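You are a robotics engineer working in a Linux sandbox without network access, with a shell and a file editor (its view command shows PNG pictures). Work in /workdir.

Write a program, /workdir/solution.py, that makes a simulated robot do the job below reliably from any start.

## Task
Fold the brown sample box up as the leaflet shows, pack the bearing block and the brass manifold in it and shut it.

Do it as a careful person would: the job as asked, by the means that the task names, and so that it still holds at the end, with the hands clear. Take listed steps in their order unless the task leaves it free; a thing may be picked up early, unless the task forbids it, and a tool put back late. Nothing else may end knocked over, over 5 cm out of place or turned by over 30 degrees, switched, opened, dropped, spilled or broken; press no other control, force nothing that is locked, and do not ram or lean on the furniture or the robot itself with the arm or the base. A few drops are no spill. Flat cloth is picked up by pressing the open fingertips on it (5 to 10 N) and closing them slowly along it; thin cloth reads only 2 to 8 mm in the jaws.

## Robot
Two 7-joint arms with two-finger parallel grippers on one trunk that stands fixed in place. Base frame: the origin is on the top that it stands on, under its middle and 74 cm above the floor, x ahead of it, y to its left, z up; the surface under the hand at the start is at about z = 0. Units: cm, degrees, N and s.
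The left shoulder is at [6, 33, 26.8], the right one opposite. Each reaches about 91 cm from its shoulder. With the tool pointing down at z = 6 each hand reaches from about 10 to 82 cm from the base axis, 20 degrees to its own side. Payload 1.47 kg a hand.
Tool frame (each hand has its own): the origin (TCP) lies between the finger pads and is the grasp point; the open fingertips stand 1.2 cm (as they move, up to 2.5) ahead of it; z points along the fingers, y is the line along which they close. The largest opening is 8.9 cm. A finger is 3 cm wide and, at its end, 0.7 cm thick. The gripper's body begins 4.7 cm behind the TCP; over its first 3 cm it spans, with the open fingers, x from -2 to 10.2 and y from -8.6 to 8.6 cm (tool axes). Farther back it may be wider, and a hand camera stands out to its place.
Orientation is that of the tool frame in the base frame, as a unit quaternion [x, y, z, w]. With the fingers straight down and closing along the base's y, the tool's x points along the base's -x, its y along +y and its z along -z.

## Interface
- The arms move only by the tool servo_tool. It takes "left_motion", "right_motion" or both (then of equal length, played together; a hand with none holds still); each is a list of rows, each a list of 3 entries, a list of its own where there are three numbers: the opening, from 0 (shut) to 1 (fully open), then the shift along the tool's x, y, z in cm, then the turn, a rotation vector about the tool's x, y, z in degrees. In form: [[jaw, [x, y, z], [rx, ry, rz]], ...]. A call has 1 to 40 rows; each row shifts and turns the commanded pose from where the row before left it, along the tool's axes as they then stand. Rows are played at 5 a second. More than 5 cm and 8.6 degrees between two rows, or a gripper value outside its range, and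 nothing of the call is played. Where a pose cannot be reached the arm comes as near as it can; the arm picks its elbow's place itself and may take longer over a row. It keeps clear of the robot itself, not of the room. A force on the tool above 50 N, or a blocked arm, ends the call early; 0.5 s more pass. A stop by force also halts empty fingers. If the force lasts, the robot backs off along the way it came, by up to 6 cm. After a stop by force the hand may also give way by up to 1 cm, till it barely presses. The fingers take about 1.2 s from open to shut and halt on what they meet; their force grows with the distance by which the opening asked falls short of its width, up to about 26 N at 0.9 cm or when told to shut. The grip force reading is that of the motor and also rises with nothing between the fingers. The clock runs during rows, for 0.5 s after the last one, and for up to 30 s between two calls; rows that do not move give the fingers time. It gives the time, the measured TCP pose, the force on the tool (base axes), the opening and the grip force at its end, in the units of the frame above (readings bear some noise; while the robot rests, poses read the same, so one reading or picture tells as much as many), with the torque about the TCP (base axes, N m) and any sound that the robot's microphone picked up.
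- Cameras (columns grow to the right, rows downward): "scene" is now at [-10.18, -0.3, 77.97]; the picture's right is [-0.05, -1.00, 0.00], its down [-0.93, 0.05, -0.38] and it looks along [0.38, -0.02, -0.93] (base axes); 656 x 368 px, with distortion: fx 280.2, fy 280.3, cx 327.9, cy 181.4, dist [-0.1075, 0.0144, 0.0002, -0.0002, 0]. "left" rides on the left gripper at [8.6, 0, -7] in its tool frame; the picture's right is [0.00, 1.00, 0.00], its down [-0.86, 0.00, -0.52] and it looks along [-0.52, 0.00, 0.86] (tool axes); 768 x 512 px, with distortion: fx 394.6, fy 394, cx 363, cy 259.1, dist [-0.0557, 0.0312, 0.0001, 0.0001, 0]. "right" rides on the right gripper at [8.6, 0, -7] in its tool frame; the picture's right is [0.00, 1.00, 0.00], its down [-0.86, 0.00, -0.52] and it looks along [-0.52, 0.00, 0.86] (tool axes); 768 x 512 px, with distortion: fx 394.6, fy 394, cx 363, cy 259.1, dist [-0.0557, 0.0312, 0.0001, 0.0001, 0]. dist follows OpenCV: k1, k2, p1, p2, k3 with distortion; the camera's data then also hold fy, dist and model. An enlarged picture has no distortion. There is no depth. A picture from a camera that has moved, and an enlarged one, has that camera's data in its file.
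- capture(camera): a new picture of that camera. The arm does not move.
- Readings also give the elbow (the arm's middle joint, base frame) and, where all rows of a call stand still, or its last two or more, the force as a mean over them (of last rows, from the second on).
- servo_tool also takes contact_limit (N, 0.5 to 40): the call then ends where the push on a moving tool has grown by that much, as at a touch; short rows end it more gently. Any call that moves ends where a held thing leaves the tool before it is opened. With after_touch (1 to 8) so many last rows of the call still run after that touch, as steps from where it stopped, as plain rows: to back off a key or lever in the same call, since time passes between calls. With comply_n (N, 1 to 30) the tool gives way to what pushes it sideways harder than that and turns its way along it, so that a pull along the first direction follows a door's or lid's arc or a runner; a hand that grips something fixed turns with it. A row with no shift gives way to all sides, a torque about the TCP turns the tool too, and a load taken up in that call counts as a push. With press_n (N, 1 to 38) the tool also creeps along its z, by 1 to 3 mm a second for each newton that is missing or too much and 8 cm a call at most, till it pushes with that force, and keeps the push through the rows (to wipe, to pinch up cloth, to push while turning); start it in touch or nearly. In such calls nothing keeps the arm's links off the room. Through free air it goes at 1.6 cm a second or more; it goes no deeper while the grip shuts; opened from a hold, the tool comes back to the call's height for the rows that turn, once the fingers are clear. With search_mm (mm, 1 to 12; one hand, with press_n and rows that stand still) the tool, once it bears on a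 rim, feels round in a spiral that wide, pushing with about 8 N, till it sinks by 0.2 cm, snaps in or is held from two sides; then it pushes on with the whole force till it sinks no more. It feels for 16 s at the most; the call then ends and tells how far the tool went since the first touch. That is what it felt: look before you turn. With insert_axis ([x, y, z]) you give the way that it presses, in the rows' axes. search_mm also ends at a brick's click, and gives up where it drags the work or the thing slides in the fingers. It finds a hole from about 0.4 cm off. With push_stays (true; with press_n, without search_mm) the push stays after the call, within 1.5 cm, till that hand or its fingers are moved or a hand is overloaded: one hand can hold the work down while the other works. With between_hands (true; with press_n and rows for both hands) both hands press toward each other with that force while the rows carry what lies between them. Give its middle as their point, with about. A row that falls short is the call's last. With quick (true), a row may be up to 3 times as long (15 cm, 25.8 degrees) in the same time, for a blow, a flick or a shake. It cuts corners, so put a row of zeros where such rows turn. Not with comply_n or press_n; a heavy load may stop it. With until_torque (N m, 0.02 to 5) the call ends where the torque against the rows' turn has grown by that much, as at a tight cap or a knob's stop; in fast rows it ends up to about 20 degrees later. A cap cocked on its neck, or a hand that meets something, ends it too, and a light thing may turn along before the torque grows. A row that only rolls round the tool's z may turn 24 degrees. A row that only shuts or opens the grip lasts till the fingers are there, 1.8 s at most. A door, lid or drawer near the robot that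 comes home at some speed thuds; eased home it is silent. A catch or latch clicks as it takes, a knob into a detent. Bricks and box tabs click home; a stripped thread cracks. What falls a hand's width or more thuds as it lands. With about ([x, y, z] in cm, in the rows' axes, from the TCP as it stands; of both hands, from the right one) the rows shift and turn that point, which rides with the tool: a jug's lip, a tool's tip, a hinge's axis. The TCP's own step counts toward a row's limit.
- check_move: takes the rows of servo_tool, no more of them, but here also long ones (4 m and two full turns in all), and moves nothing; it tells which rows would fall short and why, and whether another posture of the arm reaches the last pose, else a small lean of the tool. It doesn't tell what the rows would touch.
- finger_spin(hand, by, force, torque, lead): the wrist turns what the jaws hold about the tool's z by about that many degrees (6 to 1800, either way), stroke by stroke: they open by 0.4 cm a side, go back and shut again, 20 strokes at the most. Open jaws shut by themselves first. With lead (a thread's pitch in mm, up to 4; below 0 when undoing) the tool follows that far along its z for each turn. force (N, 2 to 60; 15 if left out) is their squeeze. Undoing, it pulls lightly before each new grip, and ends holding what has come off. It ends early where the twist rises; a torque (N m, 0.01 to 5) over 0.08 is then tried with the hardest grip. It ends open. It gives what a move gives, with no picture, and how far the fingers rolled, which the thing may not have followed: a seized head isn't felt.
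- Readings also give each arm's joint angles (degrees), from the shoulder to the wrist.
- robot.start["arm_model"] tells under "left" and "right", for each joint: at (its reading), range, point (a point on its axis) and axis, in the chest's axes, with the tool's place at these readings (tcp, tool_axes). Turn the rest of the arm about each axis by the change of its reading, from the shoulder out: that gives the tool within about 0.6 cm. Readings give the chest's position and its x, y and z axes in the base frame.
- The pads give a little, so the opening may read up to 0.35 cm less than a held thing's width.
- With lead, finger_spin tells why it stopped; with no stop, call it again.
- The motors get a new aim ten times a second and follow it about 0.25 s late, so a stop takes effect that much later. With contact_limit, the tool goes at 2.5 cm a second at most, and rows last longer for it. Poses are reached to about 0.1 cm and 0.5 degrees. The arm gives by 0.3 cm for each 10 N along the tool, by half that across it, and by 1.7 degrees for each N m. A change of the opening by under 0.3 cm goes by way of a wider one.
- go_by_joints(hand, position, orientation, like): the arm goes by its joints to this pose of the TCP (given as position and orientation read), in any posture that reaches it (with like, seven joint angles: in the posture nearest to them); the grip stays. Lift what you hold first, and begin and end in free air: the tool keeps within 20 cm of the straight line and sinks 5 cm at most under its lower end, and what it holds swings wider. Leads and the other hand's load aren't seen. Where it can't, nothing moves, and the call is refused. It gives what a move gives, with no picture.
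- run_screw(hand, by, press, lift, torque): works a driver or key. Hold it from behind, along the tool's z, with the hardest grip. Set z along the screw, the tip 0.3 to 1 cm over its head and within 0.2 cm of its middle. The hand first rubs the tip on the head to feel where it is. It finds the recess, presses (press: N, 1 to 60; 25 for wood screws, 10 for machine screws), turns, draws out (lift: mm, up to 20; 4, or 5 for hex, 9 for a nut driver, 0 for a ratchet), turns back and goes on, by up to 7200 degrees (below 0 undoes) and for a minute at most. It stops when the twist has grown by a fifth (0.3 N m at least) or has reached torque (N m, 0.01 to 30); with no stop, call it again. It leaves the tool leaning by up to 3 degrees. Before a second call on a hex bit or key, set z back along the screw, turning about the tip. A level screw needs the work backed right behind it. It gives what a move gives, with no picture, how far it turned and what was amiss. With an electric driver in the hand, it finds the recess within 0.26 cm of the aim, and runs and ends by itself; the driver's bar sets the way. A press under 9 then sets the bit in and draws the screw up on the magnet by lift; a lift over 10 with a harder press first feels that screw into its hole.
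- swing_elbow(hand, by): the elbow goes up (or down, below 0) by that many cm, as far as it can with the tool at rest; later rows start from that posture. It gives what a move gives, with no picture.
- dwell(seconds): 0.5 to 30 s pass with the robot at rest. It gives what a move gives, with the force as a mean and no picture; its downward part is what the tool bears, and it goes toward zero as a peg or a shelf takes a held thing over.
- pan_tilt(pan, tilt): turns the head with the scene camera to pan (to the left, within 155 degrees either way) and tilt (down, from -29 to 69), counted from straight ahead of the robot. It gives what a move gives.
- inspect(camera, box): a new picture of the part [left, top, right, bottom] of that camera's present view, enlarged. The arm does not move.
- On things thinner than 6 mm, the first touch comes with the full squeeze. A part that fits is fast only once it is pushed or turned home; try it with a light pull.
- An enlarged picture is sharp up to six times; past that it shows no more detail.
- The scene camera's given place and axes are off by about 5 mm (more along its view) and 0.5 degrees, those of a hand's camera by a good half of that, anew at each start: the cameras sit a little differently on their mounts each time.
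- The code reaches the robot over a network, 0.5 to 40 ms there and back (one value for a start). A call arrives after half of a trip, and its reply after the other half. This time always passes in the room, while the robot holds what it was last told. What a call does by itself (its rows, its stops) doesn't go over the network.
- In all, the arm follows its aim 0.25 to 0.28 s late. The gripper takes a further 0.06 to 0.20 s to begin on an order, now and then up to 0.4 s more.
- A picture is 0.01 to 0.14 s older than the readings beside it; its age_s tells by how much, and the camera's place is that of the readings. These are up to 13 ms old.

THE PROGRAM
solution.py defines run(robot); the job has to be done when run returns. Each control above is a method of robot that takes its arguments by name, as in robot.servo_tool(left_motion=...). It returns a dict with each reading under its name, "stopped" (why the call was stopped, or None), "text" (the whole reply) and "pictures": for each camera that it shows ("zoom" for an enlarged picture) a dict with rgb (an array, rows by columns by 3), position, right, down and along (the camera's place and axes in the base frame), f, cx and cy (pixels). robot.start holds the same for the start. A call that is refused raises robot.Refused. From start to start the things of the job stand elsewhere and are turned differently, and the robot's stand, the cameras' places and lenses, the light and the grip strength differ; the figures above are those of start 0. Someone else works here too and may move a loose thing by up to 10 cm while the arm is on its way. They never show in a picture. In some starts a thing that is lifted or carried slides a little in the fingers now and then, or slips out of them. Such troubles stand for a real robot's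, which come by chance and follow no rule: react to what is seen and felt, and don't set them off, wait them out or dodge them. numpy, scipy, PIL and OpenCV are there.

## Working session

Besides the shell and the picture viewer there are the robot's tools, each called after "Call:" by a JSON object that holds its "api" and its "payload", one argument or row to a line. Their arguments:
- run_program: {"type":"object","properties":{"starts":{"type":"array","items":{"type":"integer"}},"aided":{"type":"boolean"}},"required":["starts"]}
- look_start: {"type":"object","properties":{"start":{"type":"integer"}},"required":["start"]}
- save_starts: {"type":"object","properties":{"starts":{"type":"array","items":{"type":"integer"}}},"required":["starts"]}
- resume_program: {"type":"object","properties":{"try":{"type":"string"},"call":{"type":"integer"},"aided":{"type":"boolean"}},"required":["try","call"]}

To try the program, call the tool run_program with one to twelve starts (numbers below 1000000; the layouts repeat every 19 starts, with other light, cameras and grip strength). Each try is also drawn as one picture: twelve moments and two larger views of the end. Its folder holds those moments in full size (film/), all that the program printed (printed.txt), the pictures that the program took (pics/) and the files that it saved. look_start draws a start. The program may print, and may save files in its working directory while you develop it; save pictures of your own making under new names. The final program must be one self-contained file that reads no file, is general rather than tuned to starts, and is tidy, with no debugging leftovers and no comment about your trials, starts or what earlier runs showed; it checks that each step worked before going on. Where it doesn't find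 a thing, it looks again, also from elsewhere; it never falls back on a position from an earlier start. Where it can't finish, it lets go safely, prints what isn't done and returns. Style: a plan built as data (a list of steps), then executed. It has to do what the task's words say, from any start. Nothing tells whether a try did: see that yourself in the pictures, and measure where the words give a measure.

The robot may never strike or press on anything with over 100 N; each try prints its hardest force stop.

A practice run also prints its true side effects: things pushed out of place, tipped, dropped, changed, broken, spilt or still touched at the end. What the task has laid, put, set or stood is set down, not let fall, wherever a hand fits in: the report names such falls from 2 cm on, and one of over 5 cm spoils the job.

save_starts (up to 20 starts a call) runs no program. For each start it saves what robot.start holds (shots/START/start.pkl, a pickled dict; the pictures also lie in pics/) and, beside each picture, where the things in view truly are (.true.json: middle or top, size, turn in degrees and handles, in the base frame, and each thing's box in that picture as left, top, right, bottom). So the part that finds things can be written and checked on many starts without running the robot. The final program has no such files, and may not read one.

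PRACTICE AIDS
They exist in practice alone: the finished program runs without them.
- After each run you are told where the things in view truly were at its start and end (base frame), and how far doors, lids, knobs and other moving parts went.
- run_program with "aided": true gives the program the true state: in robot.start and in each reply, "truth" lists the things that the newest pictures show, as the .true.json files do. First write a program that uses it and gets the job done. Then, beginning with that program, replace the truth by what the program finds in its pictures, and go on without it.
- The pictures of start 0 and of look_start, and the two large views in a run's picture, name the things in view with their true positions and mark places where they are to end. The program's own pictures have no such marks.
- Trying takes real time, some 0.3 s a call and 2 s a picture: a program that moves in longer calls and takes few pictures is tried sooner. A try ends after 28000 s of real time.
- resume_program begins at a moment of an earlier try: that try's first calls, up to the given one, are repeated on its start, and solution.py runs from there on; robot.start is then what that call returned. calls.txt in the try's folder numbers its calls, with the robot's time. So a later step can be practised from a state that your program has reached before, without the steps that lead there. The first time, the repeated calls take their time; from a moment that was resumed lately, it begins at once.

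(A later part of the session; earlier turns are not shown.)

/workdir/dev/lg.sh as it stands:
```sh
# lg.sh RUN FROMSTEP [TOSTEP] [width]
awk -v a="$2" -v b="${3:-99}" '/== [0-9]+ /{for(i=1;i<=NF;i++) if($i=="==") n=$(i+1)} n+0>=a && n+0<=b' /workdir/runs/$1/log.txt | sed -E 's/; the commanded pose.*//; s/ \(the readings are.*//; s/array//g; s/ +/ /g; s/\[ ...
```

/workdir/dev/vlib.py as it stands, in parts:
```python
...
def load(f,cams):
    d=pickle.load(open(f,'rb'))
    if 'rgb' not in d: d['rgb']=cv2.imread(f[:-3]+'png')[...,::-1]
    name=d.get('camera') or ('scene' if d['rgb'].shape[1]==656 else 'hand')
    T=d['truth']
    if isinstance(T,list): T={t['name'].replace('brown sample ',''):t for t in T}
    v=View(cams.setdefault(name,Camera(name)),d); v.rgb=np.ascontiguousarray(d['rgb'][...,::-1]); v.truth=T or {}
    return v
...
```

```bash
cd /workdir; cat src/b_vision.py; ls; ls runs 2>/dev/null | tail -20
```

```text
# ---------------------------------------------------------------- the things

Panel = namedtuple('Panel', 'outline parent hinge out', defaults=[None, (0, 0), 0])


class Shape:
    """Flat convex panels of one colour. Each hinges on its parent and lies toward the azimuth out when flat."""

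    def __init__(self, colour, panels, low, high, grain, period=360):
        self.colour, self.panels, self.grain, self.period = colour, panels, grain, period
        self.corners, self.rims, self.within, self.without = {}, {}, {}, {}
        for name, panel in panels.items():
            self.corners[name] = np.vstack([at_height(panel.outline, z) for z in (low, high)])
            ends = at_height(panel.outline, 0)
            rim = [(a + part * (b - a), unit(b - a)) for a, b in zip(ends, np.roll(ends, 1, axis=0))
                   for part in np.linspace(0, 1, int(np.linalg.norm(b - a) / (0.7 * grain)) + 2)[1:-1]]
            points, along = np.array(rim).transpose(1, 0, 2)
            self.rims[name] = np.stack([points + low * Z, points + high * Z, points + low * Z + 0.1 * along], axis=1)
            outward = np.cross(along, Z)
            outward *= grain * np.sign(((points - ends.mean(axis=0)) * outward).sum(axis=1, keepdims=True))
            self.within[name] = np.vstack([points - outward + z * Z for z in (low, high)])
            self.without[name] = np.vstack([points + 1.3 * outward + z * Z for z in (low, high)])
        for name, points in self.without.items():
            self.without[name] = points[~footprint(self.corners.values(), points, grain / 2)]

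    def posed(self, parts, place, angles):
        """Points given for each flat panel, where they lie with the hinges at these angles."""
        frames = {None: (place.axes, place.origin)}
        for name, panel in self.panels.items():
            R, shift = frames[panel.parent]
            if angles.get(name):
                hinge, swing = np.r_[panel.hinge, CARD / 2], turn(heading(panel.out - 90), angles[name])
                R, shift = R @ swing, shift + R @ (hinge - swing @ hinge)
            frames[name] = R, shift
        return [parts[name] @ frames[name][0].T + frames[name][1] for name in parts]


class Thing:
    """A shape where it was last seen; home is where it was first found, and lost whether it may since have gone elsewhere.

    A thing that has fallen from the fingers may lie on its side, which is another shape.
    """

    def __init__(self, name, shape, angles=(), place=None, on_side=None):
        self.name, self.shape, self.angles = name, shape, dict(angles)
        self.place = self.home = place
        self.ways_up = [shape, on_side] if on_side else [shape]
        self.lost = self.fallen = False

    def corners(self, place=None):
        return self.shape.posed(self.shape.corners, place or self.place, self.angles)

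    def swept(self, to):
        """Points whose hull covers the thing on its straight way to a place."""
        return np.vstack([part for share in (0, 0.33, 0.67, 1) for part in self.corners(self.place.toward(to, share))])

    def rim(self, place=None, angles=None):
        return np.vstack(self.shape.posed(self.shape.rims, place or self.place, angles or self.angles))


def blank_panels():
    panels = {
        'bottom': Panel(rectangle(-8.65, 8.65, -8.15, 8.15), None, (0, 8.15), -90),
        'front': Panel(rectangle(-8.45, 8.45, -13.7, -8.15), 'bottom', (0, -8.15), -90),
        'strip': Panel(rectangle(-8.35, 8.35, -14.4, -13.7), 'front', (0, -13.7), -90),
        'inner': Panel([(-7.95, -19.6), (7.95, -19.6), (8.3, -14.4), (-8.3, -14.4)], 'strip', (0, -14.4), -90),
        'back': Panel(rectangle(-8.1, 8.1, 8.15, 13.7), None, (0, 8.15), 90),
        'lid': Panel(rectangle(-8.2, 8.2, 13.7, 28.9), 'back', (0, 13.7), 90),
        'flap': Panel([(-7.55, 28.9), (7.55, 28.9), (6.4, 33.4), (-6.4, 33.4)], 'lid', (0, 28.9), 90)}
    ear = np.array([(8.8, 7.85), (13.75, 7.85), (13.75, 12), (12.75, 13.9), (8.8, 13.9)])
    wing = np.array([(8.2, 14.4), (10.2, 15.3), (11.9, 17.3), (12.65, 19.5), (12.65, 26.4), (8.2, 28.1)])
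    for side, s in (('far', 1), ('near', -1)):
        panels[f'{side} wall'] = Panel(rectangle(8.65 * s, 13.9 * s, -8.1, 8.1), 'bottom', (8.65 * s, 0), 90 - 90 * s)
        panels[f'{side} tab'] = Panel(rectangle(3.1 * s, 6.3 * s, -19.9, -17.5), 'inner')
        panels[f'{side} wing'] = Panel(wing * (s, 1), 'lid', (8.2 * s, 0), 90 - 90 * s)
        for end, e in (('back', 1), ('front', -1)):
            panels[f'{side} {end} ear'] = Panel(ear * (s, e), f'{side} wall', (0, 7.85 * e), 90 * e)
    return panels


def brick(colour, length, width, low, high, grain=0.5):
    return Shape(colour, {'body': Panel(rectangle(-length / 2, length / 2, -width / 2, width / 2))}, low, high, grain, 180)


CARD = 0.3
AGREED = 0.7                     # share of a silhouette that has to agree with the views
BLANK = Shape('card', blank_panels(), 0, CARD, 1.1)
BLOCK, BLOCK_ON_SIDE = brick('pale', 8.4, 4.4, 0, 1.7), brick('pale', 8.4, 1.7, 0, 4.4)
MANIFOLD, MANIFOLD_ON_SIDE = brick('pale', 6.0, 3.2, 0, 1.7), brick('pale', 6.0, 1.7, 0, 3.2)
STAPLER = brick('red', 13.8, 3.4, 3.4, 4.9, 0.6)
RAIL = brick('blue', 1.0, 100, 0, 8, 1.0)
LEAFLET = Shape('pale', {'foot': Panel(rectangle(-9.5, 9.7, -21, 21)),
                         'board': Panel(rectangle(-9.5, 21, -21, 21), 'foot', (-9.5, 0))}, 0, CARD, 1.4)
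POST = brick('pale', 10, 9, 0, 70, 5)
FOOT = Shape('pale', {'body': Panel([7 * heading(azimuth)[:2] for azimuth in range(0, 360, 45)])}, 0, 20, 3)


# ---------------------------------------------------------------- seeing

def ramp(value, zero, one):
    return np.clip((value - zero) / (one - zero), 0, 1)


def sample(image, pixels):
    u, v = (np.float32(np.atleast_2d(pixels[..., i])) for i in (0, 1))
    return cv2.remap(image, u, v, cv2.INTER_LINEAR).reshape(pixels.shape[:-1])


class Camera:
    """What is learnt of a camera: the table's tint in it, and how it sits on its mount (shift and turn)."""

    def __init__(self, name):
        self.name, self.tint, self.mount = name, None, np.zeros(6)
        self.trust = 0.2 if name == 'scene' else 1.0

    def slack(self, shape):
        """How far an edge may lie from where it is expected."""
        return 0.25 if self.mount.any() else max(0.25, 0.55 * shape.grain)


class View:
    """One picture. For each colour, its score is 1 where that shows, -1 on its background and 0 where neither does."""

    def __init__(self, camera, picture):
        self.camera, self.position = camera, np.array(picture['position'])
        self.axes = np.column_stack([picture['right'], picture['down'], picture['along']])
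        self.focal, self.centre = np.array([picture['f'], picture['fy']]), np.array([picture['cx'], picture['cy']])
        self.distortion = picture['dist'][:2]
        rgb = cv2.GaussianBlur(np.float32(picture['rgb']), (0, 0), 0.7)
        logs, light = np.log(rgb + 4), rgb[..., 1]
        tints = logs[..., ::2] - logs[..., 1:2]
        if camera.tint is None:
            camera.tint = self.table_tint(tints)
        red, blue = np.float32(tints - camera.tint).transpose(2, 0, 1)
        lit = ramp(rgb.max(axis=2), 35, 50)
        ground = lit * ramp(np.hypot(np.maximum(red, 0), blue), 0.13, 0.05)
        table = ground * ramp(red, -0.14, -0.08)
        brownish = lit * ramp(np.abs(blue + 0.55 * np.maximum(red, 0) + 0.03), 0.16, 0.11) * ramp(light, 240, 220)
        glare = ramp(light / (np.vdot(light, table) + 1e4) * (table.sum() + 70), 1.5, 1.7)
        crimson = lit * ramp(red, 0.5, 0.7) * ramp(blue, -0.3, -0.2)
        steel = lit * ramp(blue - 0.7 * red, 0.06, 0.12) * ramp(blue, 0.05, 0.1)
        others = np.maximum.reduce([ground, brownish * (1 - glare), crimson, steel])
        self.scores = {'card': brownish * (2 * ramp(red, 0.05, 0.29) - 1), 'red': 2 * crimson - 1, 'blue': steel - ground,
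                       'pale': ramp(light, 45, 70) * (1 - others) - others, 'table': table}

    def table_tint(self, tints):
        """The table is the greenest of the large surfaces before the robot."""
        pixels = self.project(grid_of(5, 50, -35, 45, 1))
        seen = np.dstack([sample(tints[..., i].copy(), pixels) for i in (0, 1)])
        seen = seen[(seen[..., 0] > -0.58) & (seen[..., 0] < -0.1)]
        tint = np.median(seen[np.abs(seen[:, 0] - np.percentile(seen[:, 0], 25)) < 0.05], axis=0)
        return np.median(seen[np.linalg.norm(seen - tint, axis=1) < 0.08], axis=0)

    def project(self, points, mount=None):
        mount = self.camera.mount if mount is None else mount
        local = (points - self.position) @ (self.axes @ Rotation.from_rotvec(np.radians(mount[3:])).as_matrix()) - mount[:3]
        flat = np.clip(local[..., :2] / np.maximum(local[..., 2:], 0.5), -4, 4)
        radius = np.minimum((flat ** 2).sum(axis=-1, keepdims=True), 2.5)
        return flat * (1 + radius * (self.distortion[0] + radius * self.distortion[1])) * self.focal + self.centre

    def cover(self, rims):
        """Which pixels these panels would fill."""
        mask = np.zeros(self.scores['card'].shape, np.float32)
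        for rim in rims:
            cv2.fillConvexPoly(mask, cv2.convexHull(np.int32(16 * self.project(rim.reshape(-1, 3)))), 1, shift=4)
        return mask

    def silhouette(self, thing, angles=None):
        shape, angles = thing.shape, angles or thing.angles
        rims = shape.posed(shape.rims, thing.place, angles)
        corners = shape.posed(shape.corners, thing.place, angles)
        return self.cover(np.vstack([rim[:, :2].reshape(-1, 3), ends]) for rim, ends in zip(rims, corners))

    def edges(self, thing, reach):
        """For the points of the thing's rim that lie on its silhouette, the edge found within reach of each."""
        rim = thing.rim()
        size = (rim[:, 0] - self.position) @ self.axes[:, 2] / self.focal[0]
        slit = 2 * int(np.clip(0.45 / np.median(size), 1, 10)) + 1
        mask = cv2.morphologyEx(self.silhouette(thing), cv2.MORPH_CLOSE, np.ones((slit, slit)))
        low, high, ahead = self.project(rim).transpose(1, 0, 2)
        normal = (ahead - low)[:, ::-1] * (1, -1)
        normal /= np.linalg.norm(normal, axis=1, keepdims=True) + 1e-9
        middle, spare = (low + high) / 2, np.abs(((high - low) * normal).sum(axis=1, keepdims=True)) / 2 + 2
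        outward = sample(mask, middle - spare * normal) - sample(mask, middle + spare * normal)
        normal *= np.sign(outward)[:, None]
        face = np.int32(((high - low) * normal).sum(axis=1) > 0)
        pixel = np.where(face[:, None], high, low)
        inside = ((pixel > 6) & (pixel < np.array(mask.shape[::-1]) - 6)).all(axis=1)
        index = np.flatnonzero((np.abs(outward) > 0.9) & inside)
        if len(index) == 0:
            return Edges(index, index, np.zeros((0, 2)), np.zeros((0, 2)), np.zeros(0), 0, 0)
        face, pixel, normal, size = face[index], pixel[index], normal[index], size[index]
        span = int(np.clip(reach / np.median(size), 2, 50))
        steps = np.arange(-span - 3, span + 4)
        profile = sample(self.scores[thing.shape.colour], pixel[:, None] + steps[:, None] * normal[:, None])
        window = np.lib.stride_tricks.sliding_window_view(profile, 7, axis=1)
        step = window[..., :2].mean(axis=2) - window[..., 5:].mean(axis=2)
        best = (step - 0.4 * np.abs(steps[3:-3]) / span).argmax(axis=1)
        rows = np.arange(len(index))
        offset = best - span + window[rows, best, 1:6].sum(axis=1) / 2
        found = step[rows, best] > 1.3
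        right = found & (np.abs(offset) * size < self.camera.slack(thing.shape) + size)
        wrong = ~right & ((profile[:, 0] < -0.5) | (profile[:, -1] > 0.5))
        return Edges(index[found], face[found], (pixel + offset[:, None] * normal)[found], normal[found],
                     size[found], right.sum(), wrong.sum())


Edges = namedtuple('Edges', 'index face pixel normal size right wrong')


def fit(thing, views, hinges=(), cameras=(), reaches=(1.5, 0.8, 0.4)):
    """Lays the thing's silhouette on the edges in the views by its place, these hinges and these cameras' mounts.

    Returns the share of the silhouette that agrees with the views, 0 if too little of it shows.
    """
    def unpack(values):
        mounts = dict(zip(cameras, values[3 + len(hinges):].reshape(-1, 6)))
        return Place(*values[:3]), {**thing.angles, **dict(zip(hinges, values[3:]))}, mounts

    def misses(values):
        place, angles, mounts = unpack(values)
        rim = thing.rim(place, angles)
        return np.concatenate([(values - prior) * stiffness] + [
            ((view.project(rim[e.index, e.face], mounts.get(view.camera)) - e.pixel) * e.normal).sum(axis=1)
            * e.size * view.camera.trust for view, e in zip(views, edges)])

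    values = np.concatenate([thing.place, [thing.angles.get(name, 0) for name in hinges]] + [c.mount for c in cameras])
    stiffness = np.r_[0.05, 0.05, 0.02, np.full(len(hinges), 0.004), np.full(6 * len(cameras), 0.3)]
    prior = np.r_[values[:3 + len(hinges)], np.zeros(6 * len(cameras))]
    for reach in reaches:
        edges = [view.edges(thing, reach) for view in views]
        values = least_squares(misses, values, loss='soft_l1', f_scale=0.08, x_scale=0.05 / np.minimum(stiffness, 0.05), max_nfev=6).x
        values[3:3 + len(hinges)] = values[3:3 + len(hinges)].clip(-25, 120)
        thing.place, thing.angles, mounts = unpack(values)
        for camera, mount in mounts.items():
            camera.mount = mount
    edges = [view.edges(thing, view.camera.slack(thing.shape) + 0.15) for view in views]
    right, wrong = (sum(getattr(e, count) * view.camera.trust for view, e in zip(views, edges)) for count in ('right', 'wrong'))
    return right / (right + wrong) if sum(e.right for e in edges) >= min(30, 0.4 * len(thing.rim())) else 0


def guess_angles(thing, views, changes):
    """Makes that change of the hinges' angles, if any, with which the silhouette covers the thing's colour best."""
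    def cover(angles):
        return (sum(np.vdot(view.silhouette(thing, angles), view.scores[thing.shape.colour]) for view in views)
                - 2 * sum(abs(angle - thing.angles.get(hinge, 0)) for hinge, angle in angles.items()))
    thing.angles = max([{**thing.angles, **change} for change in ({}, *changes)], key=cover)


def search(thing, views, area, yaws, hidden=()):
    """The likeliest places in the area (x0, x1, y0, y1): a view shows the thing's colour there and its background around."""
    shape = thing.shape
    body, ring = (np.vstack(shape.posed(points, BASE, thing.angles)) for points in (shape.within, shape.without))
    pick = np.random.default_rng(0).permutation
    body, ring = pick(body)[:80], pick(ring)[:80]
    points, weights = np.vstack([body, ring]), np.r_[np.full(len(body), 1 / len(body)), np.full(len(ring), -1 / len(ring))]
    levels, pitch = np.round(points[:, 2].clip(0) / 0.85) * 0.85, shape.grain
    pad = int(np.linalg.norm(points, axis=1).max() / pitch) + 2
    grid = grid_of(area[0] - pad * pitch, area[1] + pad * pitch, area[2] - pad * pitch, area[3] + pad * pitch, pitch)
    rows, columns = np.array(grid.shape[:2]) - 2 * pad
    found = []
    for view in views:
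        score = view.scores[shape.colour].copy()
        for other in hidden:
            score[cv2.dilate(view.silhouette(other), np.ones((5, 5))) > 0] = 0
        plans = {z: sample(score, view.project(grid + z * Z)) for z in set(levels)}
        for yaw in yaws:
            total = np.zeros((rows, columns), np.float32)
            cells = np.int32(np.round(Place(0, 0, yaw).world(points)[:, :2] / pitch)) + pad
            for (i, j), z, weight in zip(cells, levels, np.float32(weights)):
                total += weight * plans[z][i:i + rows, j:j + columns]
            i, j = np.unravel_index(total.argmax(), total.shape)
            found.append((total[i, j] + 0.2 * view.camera.trust, Place(*grid[i + pad, j + pad, :2], yaw), view))
    best = []
    for score, place, view in sorted(found, key=lambda entry: -entry[0]):
        if score > 0.6 and not any(view is seen_in and place.near(other, 3, 20) for _, other, seen_in in best):
            best.append((score, place, view))
    return best[:5]


def find(thing, views, area, yaws, hidden=(), hinges=()):
    """Searches for the thing and fits it. Returns whether it was found; if not, it stays where it was."""
    yaw, angles, fits = (thing.place or BASE).yaw, thing.angles, [(0, thing.shape, thing.place, thing.angles)]
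    for shape in thing.ways_up if thing.fallen else [thing.shape]:
        thing.shape, thing.angles = shape, angles
        for score, place, view in search(thing, views, area, yaws, hidden):
            thing.place, thing.angles = place._replace(yaw=yaw + wrap(place.yaw - yaw, shape.period)), angles
            share = fit(thing, [view], hinges, reaches=shape.grain * np.array([2.5, 2, 1.5, 0.8]))
            if share > AGREED:
                fits.append((share + score / 2, shape, thing.place, thing.angles))
                if thing.fallen: log('      way', thing.ways_up.index(shape), view.camera.name, '%.2f %.2f' % (share, score), np.array(thing.place))  #D
    merit, thing.shape, thing.place, thing.angles = max(fits, key=lambda entry: entry[0])
    return merit > 0


dev
pics
runs
shots
solution.py
src
start0
v
072_start29
073_start29
074_start29
075_start29
078_start21
078_start25
078_start26
078_start27
078_start33
078_start35
078_start39
078_start43
079_start25
079_start26
079_start27
079_start28
079_start30
079_start31
079_start36
079_start37
```

```bash
cd /workdir; sh dev/lg.sh 079_start31 12 14 190 | grep -v 'bear \|elbow' | head -60; for r in runs/07[89]*; do echo $r; grep -h 'creased\|curled' $r/log.txt | cut -c1-110; done
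```

```text
 459 == 12 fold up the front wall call 278 real 884
 466 <66> box (26.8 -2.4 -2.0) err 0.03 0.16 -0.0 f=-4 sh 1.00
 466 <66> box (26.8 -2.4 -2.0) err 0.03 0.16 -0.0 sh 1.00
 479 holds l tip [0.03 5.4 0.31] err [0.46 -0.46 0.7] F [-1 1 31] w 0.01 [145 -24 -110 167 -12 -11 39]
 479 <67> box (26.9 -2.8 -2.3) err 0.03 -0.14 -0.3 f=0 sh 1.00
 479 <67> box (26.9 -2.8 -2.3) err 0.03 -0.14 -0.3 sh 1.00
 484 touch 0.04 r tip [3.33 0.02 0.17] err [0.19 0.02 -0.] F [8 0 10] w 4.2 [34 -18 -4 178 10 18 24]
 489 lifted r tip [1.9 -0.09 3.71] err [0.47 -0.08 -0.19] F [13 -1 6] w 4.28 [33 -28 -1 175 8 30 28]
 495 <68> box (26.9 -2.8 -2.5) err 0.07 -0.22 -0.5 f=-3 s=5 i=8 sh 1.00
 495 <68> box (26.9 -2.8 -2.5) err 0.07 -0.22 -0.5 sh 1.00
 507 front r tip [-4.44 -0.02 9.86] err [-0.08 -0.03 0.21] F [1 -1 3] w 4.03 [43 -22 7 160 15 35 40]
 517 [69r] f=42
 517 <69> box (26.8 -2.6 -2.8) err 0.03 -0.07 0.2 f=40 s=9 i=10 sh 0.99
 517 <69> box (26.8 -2.6 -2.9) err 0.01 -0.07 0.1 sh 0.99
 517 == 13 roll the inner wall over the ears call 306 real 980
 534 creased r tip [0.22 -5.84 5.28] err [0.2 0.33 0.38] F [0 2 7] w 0.0 [38 -15 11 162 13 28 41]
 536 creased r tip [0.21 -5.75 5.15] err [0.19 0.42 0.65] F [-1 2 11] w 0.0 [38 -15 12 162 13 28 41]
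 546 curled r tip [0.11 -4.39 2.06] err [0.09 0.38 0.16] F [0 5 4] w 0.0 [38 -6 14 161 12 20 43]
 552 [70r] f=52 i=74
 552 <70> box (26.8 -2.7 -2.8) err 0.04 -0.18 0.2 f=50 s=57 i=22 sh 1.00
 552 <70> box (26.8 -2.7 -2.8) err 0.04 -0.18 0.2 sh 1.00
 552 == 14 click the tabs home call 318 real 1041
 562 roll r tip [0.02 -5.55 4.17] err [0.01 0.1 0.46] F [-3 -7 11] w 5.49 [43 -12 7 162 10 26 44]
 564 roll r tip [0.03 -5.8 2.94] err [0.03 -0.03 0.24] F [-1 -7 7] w 5.1 [43 -10 7 162 10 24 44]
 567 roll r tip [0.06 -5.88 2.21] err [0.05 0.18 0.4] F [-4 -1 10] w 4.78 [42 -8 8 162 8 22 45]
 568 roll r tip [0.07 -6.11 1.24] err [0.05 0.37 0.2] F [-3 5 4] w 4.16 [42 -5 8 162 5 21 48]
 570 roll r tip [0.03 -6.72 0.65] err [0.02 0.25 -0.02] F [1 7 0] w 2.97 [41 -4 8 162 4 21 49]
 571 roll r tip [0.01 -7.17 0.61] err [-0.01 0.2 -0.04] F [3 4 -1] w 2.12 [40 -4 9 162 0 22 52]
 573 roll r tip [0.01 -7.61 0.57] err [0. 0.05 -0.18] F [0 1 0] w 1.26 [40 -5 8 162 1 22 50]
 574 pinch r tip [0.01 -7.7 0.71] err [-0. 0.17 -0.13] F [-1 -3 0] w 0.91 [40 -5 8 162 1 23 50]
 575 roll r tip [0.09 -7.52 0.89] err [0.08 0.31 0.05] F [0 0 -1] w 3.07 [40 -6 8 162 2 23 49]
 582 press r tip [-0.04 -7.41 5.75] err [-0.04 0.38 0.65] F [-5 0 14] w 0.0 [43 -16 5 161 3 35 49]
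 588 press r tip [2.97 -7.38 5.76] err [-0.03 0.4 0.66] F [-5 0 14] w 0.0 [41 -12 4 157 2 34 46]
 594 press r tip [-2.96 -7.3 5.76] err [0.03 0.47 0.66] F [-4 0 15] w 0.0 [45 -20 9 164 6 35 51]
 599 [71r] i=77
 599 <71> box (26.8 -2.7 -2.9) err -0.00 -0.20 0.1 s=86 i=4 sh 1.00
 599 <71> box (26.8 -2.7 -2.9) err -0.00 -0.20 0.1 i=0 sh 1.00
 599 TROUBLE the tabs have not clicked home
 599 l tip [-0.04 5.84 0.3] err [0.44 -0.52 0.72] F [0 1 30] w 0.01 [144 -24 -110 167 -12 -11 39]
 599 r tip [0.01 -21.99 24.85] err [-0.07 -0.02 -0.15] F [0 0 0] w 0.0 [13 -56 6 151 6 84 109]
 610 [72l] s=28
 610 <73> box (26.8 -2.3 -2.8) err 0.03 0.17 0.2 f=47 s=57 i=36 sh 0.99
 610 <73> box (26.8 -2.3 -2.8) err 0.03 0.17 0.2 sh 0.99
 626 holds l tip [-0.08 5.28 0.32] err [0.5 -0.57 1.08] F [-1 2 33] w 0.01 [85 4 -31 156 98 20 -44]
 626 <74> box (26.8 -2.7 -2.9) err 0.04 -0.16 0.1 f=49 i=39 sh 1.00
 626 <74> box (26.8 -2.7 -2.9) err 0.04 -0.16 0.1 sh 1.00
 636 roll r tip [-0.07 -5.57 3.69] err [-0.06 0.04 -0.02] F [0 -5 4] w 5.08 [48 -12 1 163 10 24 43]
 638 >> stopped in row 6 (right hand): the held thing left the tool
 639 roll r tip [0.03 -5.79 2.82] err [0.03 -0.06 0.12] F [3 -1 -1] w 4.81 [48 -9 1 163 9 22 44]
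 641 >> stopped in row 6 (right hand): the held thing left the tool
 642 roll r tip [0.07 -5.97 1.91] err [0.07 0.09 0.1] F [-1 5 4] w 4.86 [47 -7 2 162 6 22 46]
 644 roll r tip [0.06 -6.23 1.01] err [0.05 0.26 -0.03] F [1 7 2] w 4.24 [47 -5 3 162 4 21 48]
 646 roll r tip [-0.1 -7.22 0.34] err [-0.08 -0.27 -0.33] F [2 -1 -1] w 2.36 [46 -4 2 163 5 20 47]
 648 roll r tip [-0.08 -7.44 0.35] err [-0.07 -0.09 -0.3] F [-2 0 0] w 1.77 [46 -4 3 162 1 22 50]
 649 roll r tip [-0.06 -7.85 0.39] err [-0.05 -0.2 -0.36] F [-2 0 0] w 1.04 [46 -5 2 163 1 22 50]
 650 pinch r tip [-0.06 -7.88 0.47] err [-0.05 -0.02 -0.37] F [0 1 -2] w 0.92 [45 -5 3 163 0 23 50]
 652 roll r tip [0.01 -7.79 0.73] err [0.01 0.04 -0.11] F [0 1 -2] w 3.06 [46 -6 2 163 1 22 49]
 659 press r tip [0.16 -7.49 5.75] err [0.16 0.29 0.65] F [-5 -1 18] w 0.0 [45 -16 3 161 2 35 49]
 665 press r tip [3.04 -7.65 5.74] err [0.05 0.13 0.64] F [-5 -1 19] w 0.0 [42 -12 1 158 1 34 46]
 671 press r tip [-2.87 -7.45 5.74] err [0.13 0.32 0.64] F [-4 -1 18] w 0.0 [48 -20 5 164 4 35 52]
runs/078_start21
  442    creased r tip [ 0.27 -5.75  5.5 ] err [0.24 0.41 0.6 ] F [2 1 9] w 0.0 [ 39 -16  10 162  12  29  41]
  444    creased r tip [ 0.28 -5.7   5.06] err [0.26 0.46 0.56] F [2 1 8] w 0.0 [ 39 -15  10 162  12  28  41]
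  454    curled r tip [ 0.08 -4.46  2.2 ] err [0.07 0.33 0.3 ] F [0 3 4] w 0.0 [ 39  -6  12 161  12  21  42]
runs/078_start25
runs/078_start26
  615    creased r tip [ 0.11 -5.71  5.32] err [0.1  0.46 0.42] F [-1  2  8] w 0.0 [ 38 -14  11 161  12  28  4
  616    creased r tip [ 0.13 -5.74  4.96] err [0.12 0.43 0.46] F [-3  4  8] w 0.0 [ 38 -13  11 161  13  28  3
  626    curled r tip [ 0.06 -4.53  2.09] err [0.05 0.25 0.19] F [0 2 4] w 0.0 [ 38  -5  13 160  12  21  41]
runs/078_start27
  501    creased r tip [ 0.11 -5.77  5.48] err [0.1  0.41 0.58] F [-2  2 10] w 0.01 [ 38 -15  10 162  12  29  
  502    creased r tip [ 0.12 -5.72  4.95] err [0.11 0.46 0.45] F [-2  2  8] w 0.01 [ 38 -14  10 162  13  28  
  513    curled r tip [ 0.1  -4.38  2.26] err [0.09 0.41 0.36] F [-1  3  4] w 0.01 [ 38  -6  12 160  12  22  3
runs/078_start33
  500    creased r tip [ 0.15 -5.81  5.33] err [0.13 0.36 0.43] F [-2  2 11] w 0.01 [ 38 -14  10 162  12  29  
  502    creased r tip [ 0.13 -5.79  4.9 ] err [0.12 0.38 0.4 ] F [-2  4  8] w 0.01 [ 38 -14  10 162  12  28  
  512    curled r tip [ 0.07 -4.58  2.07] err [0.05 0.21 0.17] F [0 2 4] w 0.01 [ 38  -5  12 161  12  21  42]
runs/078_start35
  630    creased r tip [ 0.16 -5.76  5.36] err [0.15 0.41 0.46] F [-2  2  7] w 0.0 [ 40 -14  10 162  12  29  4
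  632    creased r tip [ 0.17 -5.73  4.94] err [0.16 0.44 0.44] F [-1  3  7] w 0.0 [ 40 -14  10 162  12  28  4
  642    curled r tip [ 0.12 -4.44  2.13] err [0.12 0.34 0.23] F [0 2 4] w 0.0 [ 39  -5  12 160  12  21  41]
runs/078_start39
  582    creased r tip [ 0.19 -5.8   5.5 ] err [0.18 0.38 0.6 ] F [-2  2  9] w 0.0 [ 40 -15   9 162  12  29  3
  584    creased r tip [ 0.19 -5.78  4.97] err [0.18 0.4  0.47] F [-3  4  7] w 0.0 [ 40 -14   9 162  12  28  3
  594    curled r tip [ 0.11 -4.45  2.2 ] err [0.1  0.34 0.3 ] F [1 2 4] w 0.0 [ 40  -6  11 161  12  21  41]
runs/078_start43
  530    creased r tip [ 0.16 -5.72  5.41] err [0.15 0.46 0.51] F [-2  2 10] w 0.0 [ 40 -15   9 162  12  29  3
  531    creased r tip [ 0.15 -5.7   4.96] err [0.14 0.46 0.46] F [-2  5  7] w 0.0 [ 40 -14   9 162  12  28  3
  541    curled r tip [ 0.1  -4.39  2.11] err [0.1  0.39 0.21] F [1 3 4] w 0.0 [ 40  -6  11 161  12  21  41]
runs/079_start25
  567    creased r tip [ 0.1  -5.76  5.4 ] err [0.09 0.41 0.5 ] F [-3  2 10] w 0.0 [ 40 -16   9 162  12  29  3
  569    creased r tip [ 0.1  -5.76  4.95] err [0.09 0.4  0.45] F [-2  4  8] w 0.0 [ 40 -15   9 163  13  28  3
  579    curled r tip [ 0.08 -4.52  2.11] err [0.07 0.26 0.21] F [0 2 4] w 0.0 [ 40  -6  11 161  12  21  41]
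runs/079_start26
  518    creased r tip [ 0.17 -5.76  5.27] err [0.15 0.42 0.37] F [-1  1  7] w 0.0 [ 39 -14   9 161  12  29  4
  520    creased r tip [ 0.18 -5.75  4.84] err [0.16 0.43 0.34] F [0 1 6] w 0.0 [ 39 -13  10 161  12  28  40]
  530    curled r tip [ 0.09 -4.51  2.1 ] err [0.08 0.28 0.2 ] F [0 2 4] w 0.0 [ 39  -5  11 160  12  21  41]
runs/079_start27
  488    creased r tip [ 0.15 -5.79  5.37] err [0.14 0.39 0.47] F [-1  2  8] w 0.0 [ 37 -15  11 162  13  29  3
  490    creased r tip [ 0.16 -5.76  5.02] err [0.15 0.42 0.52] F [1 2 7] w 0.0 [ 38 -14  11 162  13  28  37]
  500    curled r tip [ 0.17 -4.53  2.12] err [0.16 0.26 0.22] F [0 2 4] w 0.0 [ 37  -6  13 160  13  21  38]
runs/079_start28
  461    creased r tip [ 0.16 -5.76  5.38] err [0.15 0.42 0.48] F [-2  1  9] w 0.0 [ 40 -13   9 160  12  29  3
  463    creased r tip [ 0.18 -5.74  4.9 ] err [0.16 0.44 0.4 ] F [0 2 7] w 0.0 [ 40 -12   9 161  12  28  38]
  473    curled r tip [ 0.03 -4.5   2.12] err [0.02 0.28 0.22] F [1 3 4] w 0.0 [ 40  -5  11 160  12  21  39]
runs/079_start30
  590    creased r tip [ 0.13 -5.7   5.41] err [0.12 0.47 0.51] F [-1  2  8] w 0.0 [ 40 -14  10 161  12  29  4
  592    creased r tip [ 0.11 -5.66  4.85] err [0.1  0.51 0.35] F [1 1 6] w 0.0 [ 40 -13  10 162  12  28  40]
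  602    curled r tip [ 0.01 -4.46  2.1 ] err [0.01 0.32 0.2 ] F [1 2 4] w 0.0 [ 40  -5  12 160  12  21  41]
runs/079_start31
  534    creased r tip [ 0.22 -5.84  5.28] err [0.2  0.33 0.38] F [0 2 7] w 0.0 [ 38 -15  11 162  13  28  41]
  536    creased r tip [ 0.21 -5.75  5.15] err [0.19 0.42 0.65] F [-1  2 11] w 0.0 [ 38 -15  12 162  13  28  4
  546    curled r tip [ 0.11 -4.39  2.06] err [0.09 0.38 0.16] F [0 5 4] w 0.0 [ 38  -6  14 161  12  20  43]
runs/079_start36
  492    creased r tip [ 0.02 -5.69  5.49] err [0.01 0.48 0.59] F [ 0  2 10] w 0.02 [ 40 -15  10 162  12  29  
  493    creased r tip [ 0.03 -5.64  5.07] err [0.03 0.53 0.57] F [-3  4  9] w 0.02 [ 40 -14  10 162  13  28  
  503    curled r tip [ 0.04 -4.32  2.16] err [0.03 0.46 0.26] F [2 3 3] w 0.02 [ 40  -6  12 161  12  21  41]
runs/079_start37
  488    creased r tip [ 0.16 -5.8   5.33] err [0.15 0.39 0.43] F [1 1 8] w 0.0 [ 40 -14   9 161  11  29  40]
  489    creased r tip [ 0.14 -5.78  4.76] err [0.14 0.41 0.26] F [0 1 6] w 0.0 [ 40 -13   9 161  11  28  40]
  500    curled r tip [-0.03 -4.59  2.09] err [-0.03  0.21  0.19] F [0 2 4] w 0.0 [ 40  -5  11 160  11  21  41
```

```bash
cd /workdir; sh dev/lg.sh 079_start25 20 21 200 | head -50; python - <<'E'
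import pickle,glob
s=pickle.load(open('shots/1000/start.pkl','rb'))
print(s['arm_model']['right']['range']); print(s['arm_model']['right']['axis'][0], s['arm_model']['left']['axis'][0])
E
sh dev/lg.sh 079_start26 22 23 200 | head -30; cat dev/dry.py | head -120
```

```text
 867 == 20 pack the bearing block call 485 real 1673
 871 elbow l tip [25.82 13.83 34.24] err [0.1 -0.24 -0.31] F [0 0 1] w 0.0 [25 -40 12 127 8 92 126]
 880 >> stopped in row 28 (right hand): the arm was blocked (arm near the robot's body)
 880 TROUBLE stopped in row 28 (right hand): the arm was blocked (arm near the robot's body)
 880 l tip [16.86 73.53 37.23] err [0. 0. 0.] F [1 0 0] w 0.0 [45 -69 -48 123 -50 78 3]
 880 r tip [-0.63 -16.94 31.27] err [0. 0. 0.] F [0 1 0] w 7.36 [-118 -81 33 129 36 142 169]
 884 >> right hand out of reach, approached as far as the arm can: row 4 (row 4: the arm would meet the robot's body; short by 2.0 cm and 0.0 degrees)
 884 TROUBLE a pose was out of reach
 884 l tip [16.86 73.52 37.23] err [-0. -0.01 0.] F [-1 1 0] w 0.0 [45 -69 -48 123 -50 78 3]
 884 r tip [-0.64 -16.91 27.89] err [0. 0. 0.] F [0 0 -1] w 7.36 [-124 -90 34 134 37 146 160]
 888 >> right hand out of reach, approached as far as the arm can: row 5 (row 5: the arm would meet the robot's body; short by 1.1 cm and 0.0 degrees)
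 888 TROUBLE a pose was out of reach
 888 l tip [16.85 73.53 37.23] err [-0.01 0. 0.] F [0 0 1] w 0.0 [45 -69 -48 123 -50 78 3]
 888 r tip [-0.6 -16.93 22.51] err [0. 0. 0.] F [-1 0 -1] w 7.36 [-108 -87 41 145 44 133 175]
 888 PRINT Not done: pack the bearing block; pack the manifold; shut the box; push the box aside; put back what
 888 END call 495 real 1700
[[-175.0, 175.0], [-116.0, 118.0], [-175.0, 175.0], [-3.0, 181.0], [-175.0, 175.0], [-95.0, 178.0], [-175.0, 175.0]]
[0.0, 0.0, 1.0] [0.0, 0.0, -1.0]
 866 == 22 shut the box call 453 real 1651
 870 elbow r tip [41.74 -57.99 37.5] err [0.01 0.04 0.04] F [0 0 0] w 0.0 [-46 -28 -1 125 25 62 -54]
 878 <95> box (26.7 -16.0 1.0) err -0.00 -0.25 0.0 l=-2 sh 1.00
 878 <95> box (26.7 -16.0 1.0) err -0.00 -0.25 0.0 sh 1.00
 882 >> stopped in row 17 (right hand): F passed its limit at 50 N
 882 TROUBLE stopped in row 17 (right hand): F passed its limit at 50 N
 882 l tip [0.17 30.43 24.94] err [0. 0. 0.] F [0 0 -1] w 0.0 [42 -41 0 144 0 77 134]
 882 r tip [1.08 -10.58 4.13] err [0. 0. 0.] F [1 -1 0] w 0.0 [-28 -4 1 164 51 62 -71]
 890 <97> box (26.7 -16.0 1.0) err -0.01 -0.24 0.0 sh 1.00
 890 <97> box (26.7 -16.0 1.0) err -0.01 -0.24 0.0 sh 1.00
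 894 >> stopped in row 17 (right hand): F passed its limit at 50 N
 894 TROUBLE stopped in row 17 (right hand): F passed its limit at 50 N
 894 l tip [0.16 30.42 24.94] err [0. 0. 0.] F [0 0 0] w 0.0 [42 -41 0 144 0 77 134]
 894 r tip [1.02 -10.4 4.15] err [0. 0. 0.] F [-1 0 1] w 0.0 [-28 -4 1 164 51 62 -70]
 902 <99> box (26.7 -16.0 1.0) err -0.03 -0.17 -0.0 b=31 sh 1.00
 902 <99> box (26.7 -16.0 1.0) err -0.03 -0.17 -0.0 sh 1.00
 906 >> stopped in row 17 (right hand): F passed its limit at 50 N
 906 TROUBLE stopped in row 17 (right hand): F passed its limit at 50 N
 906 l tip [0.15 30.35 24.94] err [0. 0. 0.] F [0 0 0] w 0.0 [42 -41 0 144 0 77 134]
 906 r tip [0.98 -10.51 4.19] err [0. 0. 0.] F [0 0 0] w 0.0 [-27 -5 0 165 50 62 -70]
 908 PRINT Not done: shut the box; push the box aside; put back what was moved; take the hands away.
 908 END call 479 real 1711
"""Kinematic dry run with real survey pictures."""
import sys,os,subprocess,inspect,time
os.makedirs('/tmp/dry',exist_ok=True); os.chdir('/tmp/dry')
exec(open('/tmp/sol.py').read())
VERB='-v' in sys.argv
def stack(): 
    f=sys._getframe(); out=[]
    while f: out.append(f); f=f.f_back
    return {f.f_code.co_name:f for f in out}
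class Fake:
    class Refused(Exception): pass
    def __init__(s,n):
        s.n=n; s.start=pickle.load(open('/workdir/shots/%d/start.pkl'%n,'rb')); s.r=_slim(s.start); s.t=0; s.pics=[2,3,1,4,5]; s.worst={}; s.where={}; s.bad=[]
        s.arm={h:Linkage(s.start['arm_model'][h],np.array(s.start['chest position'])) for h in('left','right')}
        s.q={h:np.array(s.start[h+'_joint angles']) for h in s.arm}; s.w={h:OPEN for h in s.arm}
        s.cmd={h:Pose(np.array(s.start[h+'_position']),Rotation.from_quat(s.start[h+'_orientation']).as_matrix()) for h in s.arm}
    def reply(s):
        S=stack()
        for h in s.arm:
            w=s.w[h]
            if w<0.05:
                if 'carry' in S and 'way' in S['carry'].f_locals and S['carry'].f_locals['hand'].name==h: w=S['carry'].f_locals['carry'].way[0].opening
                elif 'slide_leaflet' in S or 'tip_tray' in S: w=0.3
                elif 'lock_inner_wall' in S: w=0.9
            s.r.update({h+'_position':s.cmd[h].p,h+'_orientation':Rotation.from_matrix(s.cmd[h].R).as_quat(),h+'_joint angles':s.q[h],h+'_gripper_width':w,
                h+'_contact_force':(12*S['lift_edge'].f_locals['hinge'].axes[:,0] if 'lift_edge' in S else 30*Z)})
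        s.r.update(time=s.t,stopped=None,text='',heard='click, click'); return dict(s.r)
    def servo_tool(s,left_motion=None,right_motion=None,**kw):
        rows={h:m for h,m in(('left',left_motion),('right',right_motion)) if m}; n=len(next(iter(rows.values()))); assert 1<=n<=40
        S=stack(); T=JOB.table; solids={}
        for t in T.things+T.stand:
            if t.place is None or t is T.box or (t is T.leaflet and 'slide_leaflet' in S) or ('carry' in S and S['carry'].f_locals['thing'] is t): continue
            if t in(T.block,T.manifold) and 'push_box' in S: continue
            c=t.corners(); parts=[np.vstack([c[0],c[0]*(1,1,0)])] if len(c)==1 else c; sides=[ConvexHull(p).equations for p in parts]
            solids[t.name+str(len(solids))]=(np.vstack(sides),np.cumsum([0]+[len(p) for p in sides[:-1]]))
        for i in range(n):
            for h,m in rows.items():
                j,d,r=m[i]; assert np.linalg.norm(d)<=5 and np.linalg.norm(r)<=8.6 and 0<=j<=1,m[i]
                p,R,_=s.cmd[h]; s.cmd[h]=Pose(p+R@d,R@Rotation.from_rotvec(np.radians(r)).as_matrix()); s.w[h]=j*OPEN
                q=s.arm[h].solve(s.cmd[h],s.q[h])
                if q is None:
                    s.bad.append((STEP[0],h,s.cmd[h].p.round().tolist(),s.q[h].round().tolist())); q=s.arm[h].posture(s.cmd[h])
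                if q is not None: s.q[h]=q
            B={h:s.arm[h].balls(s.q[h],s.w[h]) for h in s.arm}
            def rec(k,v):
                if v<s.worst.get((STEP[0],k),99): s.worst[STEP[0],k]=v; s.where[STEP[0],k]=[T.box.place.local(s.cmd[h].p).round().astype(int).tolist() for h in rows] if T.box.place else ''
            for h in rows:
                for k,(sides,starts) in solids.items(): rec(h[0]+'-'+k[:-1],(np.maximum.reduceat(B[h][:,:3]@sides[:,:3].T+sides[:,3],starts,axis=1).min(axis=1)-B[h][:,3]).min())
                rec(h[0]+'-q7',(175-abs(s.q[h][6]))/10); rec(h[0]+'-q4',(181-s.q[h][3])/5); rec(h[0]+'-q3',(60-abs(s.q[h][2]))/10)
            a,b=B.values(); rec('hands',(np.linalg.norm(a[:,None,:3]-b[:,:3],axis=2)-a[:,3:]-b[:,3]).min())
        s.t+=0.2*n+0.5; return s.reply()
    def go_by_joints(s,hand,position,orientation,like):
        s.q[hand]=np.array(like); s.cmd[hand]=Pose(np.array(position),Rotation.from_quat(orientation).as_matrix()); s.t+=3; return s.reply()
    def swing_elbow(s,hand,by):
        q=s.arm[hand].posture(s.cmd[hand]); s.t+=2
        if q is not None and abs(q[6]-s.q[hand][6])<150: s.q[hand]=q
        return s.reply()
    def pan_tilt(s,**kw): return s.reply()
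    def dwell(s,seconds): s.t+=seconds; return s.reply()
    def capture(s,camera):
        f='/workdir/runs/055_start%d/p%02d'%(s.n,s.pics.pop(0)); d=pickle.load(open(f+'.pkl','rb')); d['rgb']=cv2.imread(f+'.png')[...,::-1]
        return dict(pictures={camera:d})
keep=lambda *a:None
_views=Table.views
Table.views=lambda t,*n:_views(t,*n) if t.rig.robot.r.pics else []
Table.follow=lambda *a:True
_fit=fit
def fit(thing,views,*a,**k): return _fit(thing,views,*a,**k) if views else 1.0
guess_angles=lambda *a:None
STEP=[0]
def skipped(job,number,step):
    global JOB; JOB=job; STEP[0]=number; log('== %d %s cpu %.0f'%(number,step.name,time.process_time()))
for n in map(int,[a for a in sys.argv[1:] if a.isdigit()]):
    _LOG=open('log%d.txt'%n,'w'); DEV['time']=0; F=Fake(n); t0=time.process_time(); print('--- layout',n)
    import contextlib; o=io.StringIO()
    with contextlib.redirect_stdout(o): run(F)
    print(o.getvalue()[:90].split('\n')[0]); print('sim %.0f s, cpu %.0f s'%(F.t,time.process_time()-t0))
    for k in sorted({k for k,_ in F.worst}):
        w={n:v for (m,n),v in F.worst.items() if m==k and v<1.2}
        if w: print('  ',k,PLAN[k].name,' '.join('%s %.1f'%x+(str(F.where[k,x[0]]).replace(' ','') if VERB and x[1]<0.5 else '') for x in w.items()))
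    for b in F.bad[:3]: print('   UNREACHED',b)
    if F.bad: print('   unreached in steps',sorted({b[0] for b in F.bad}))
```

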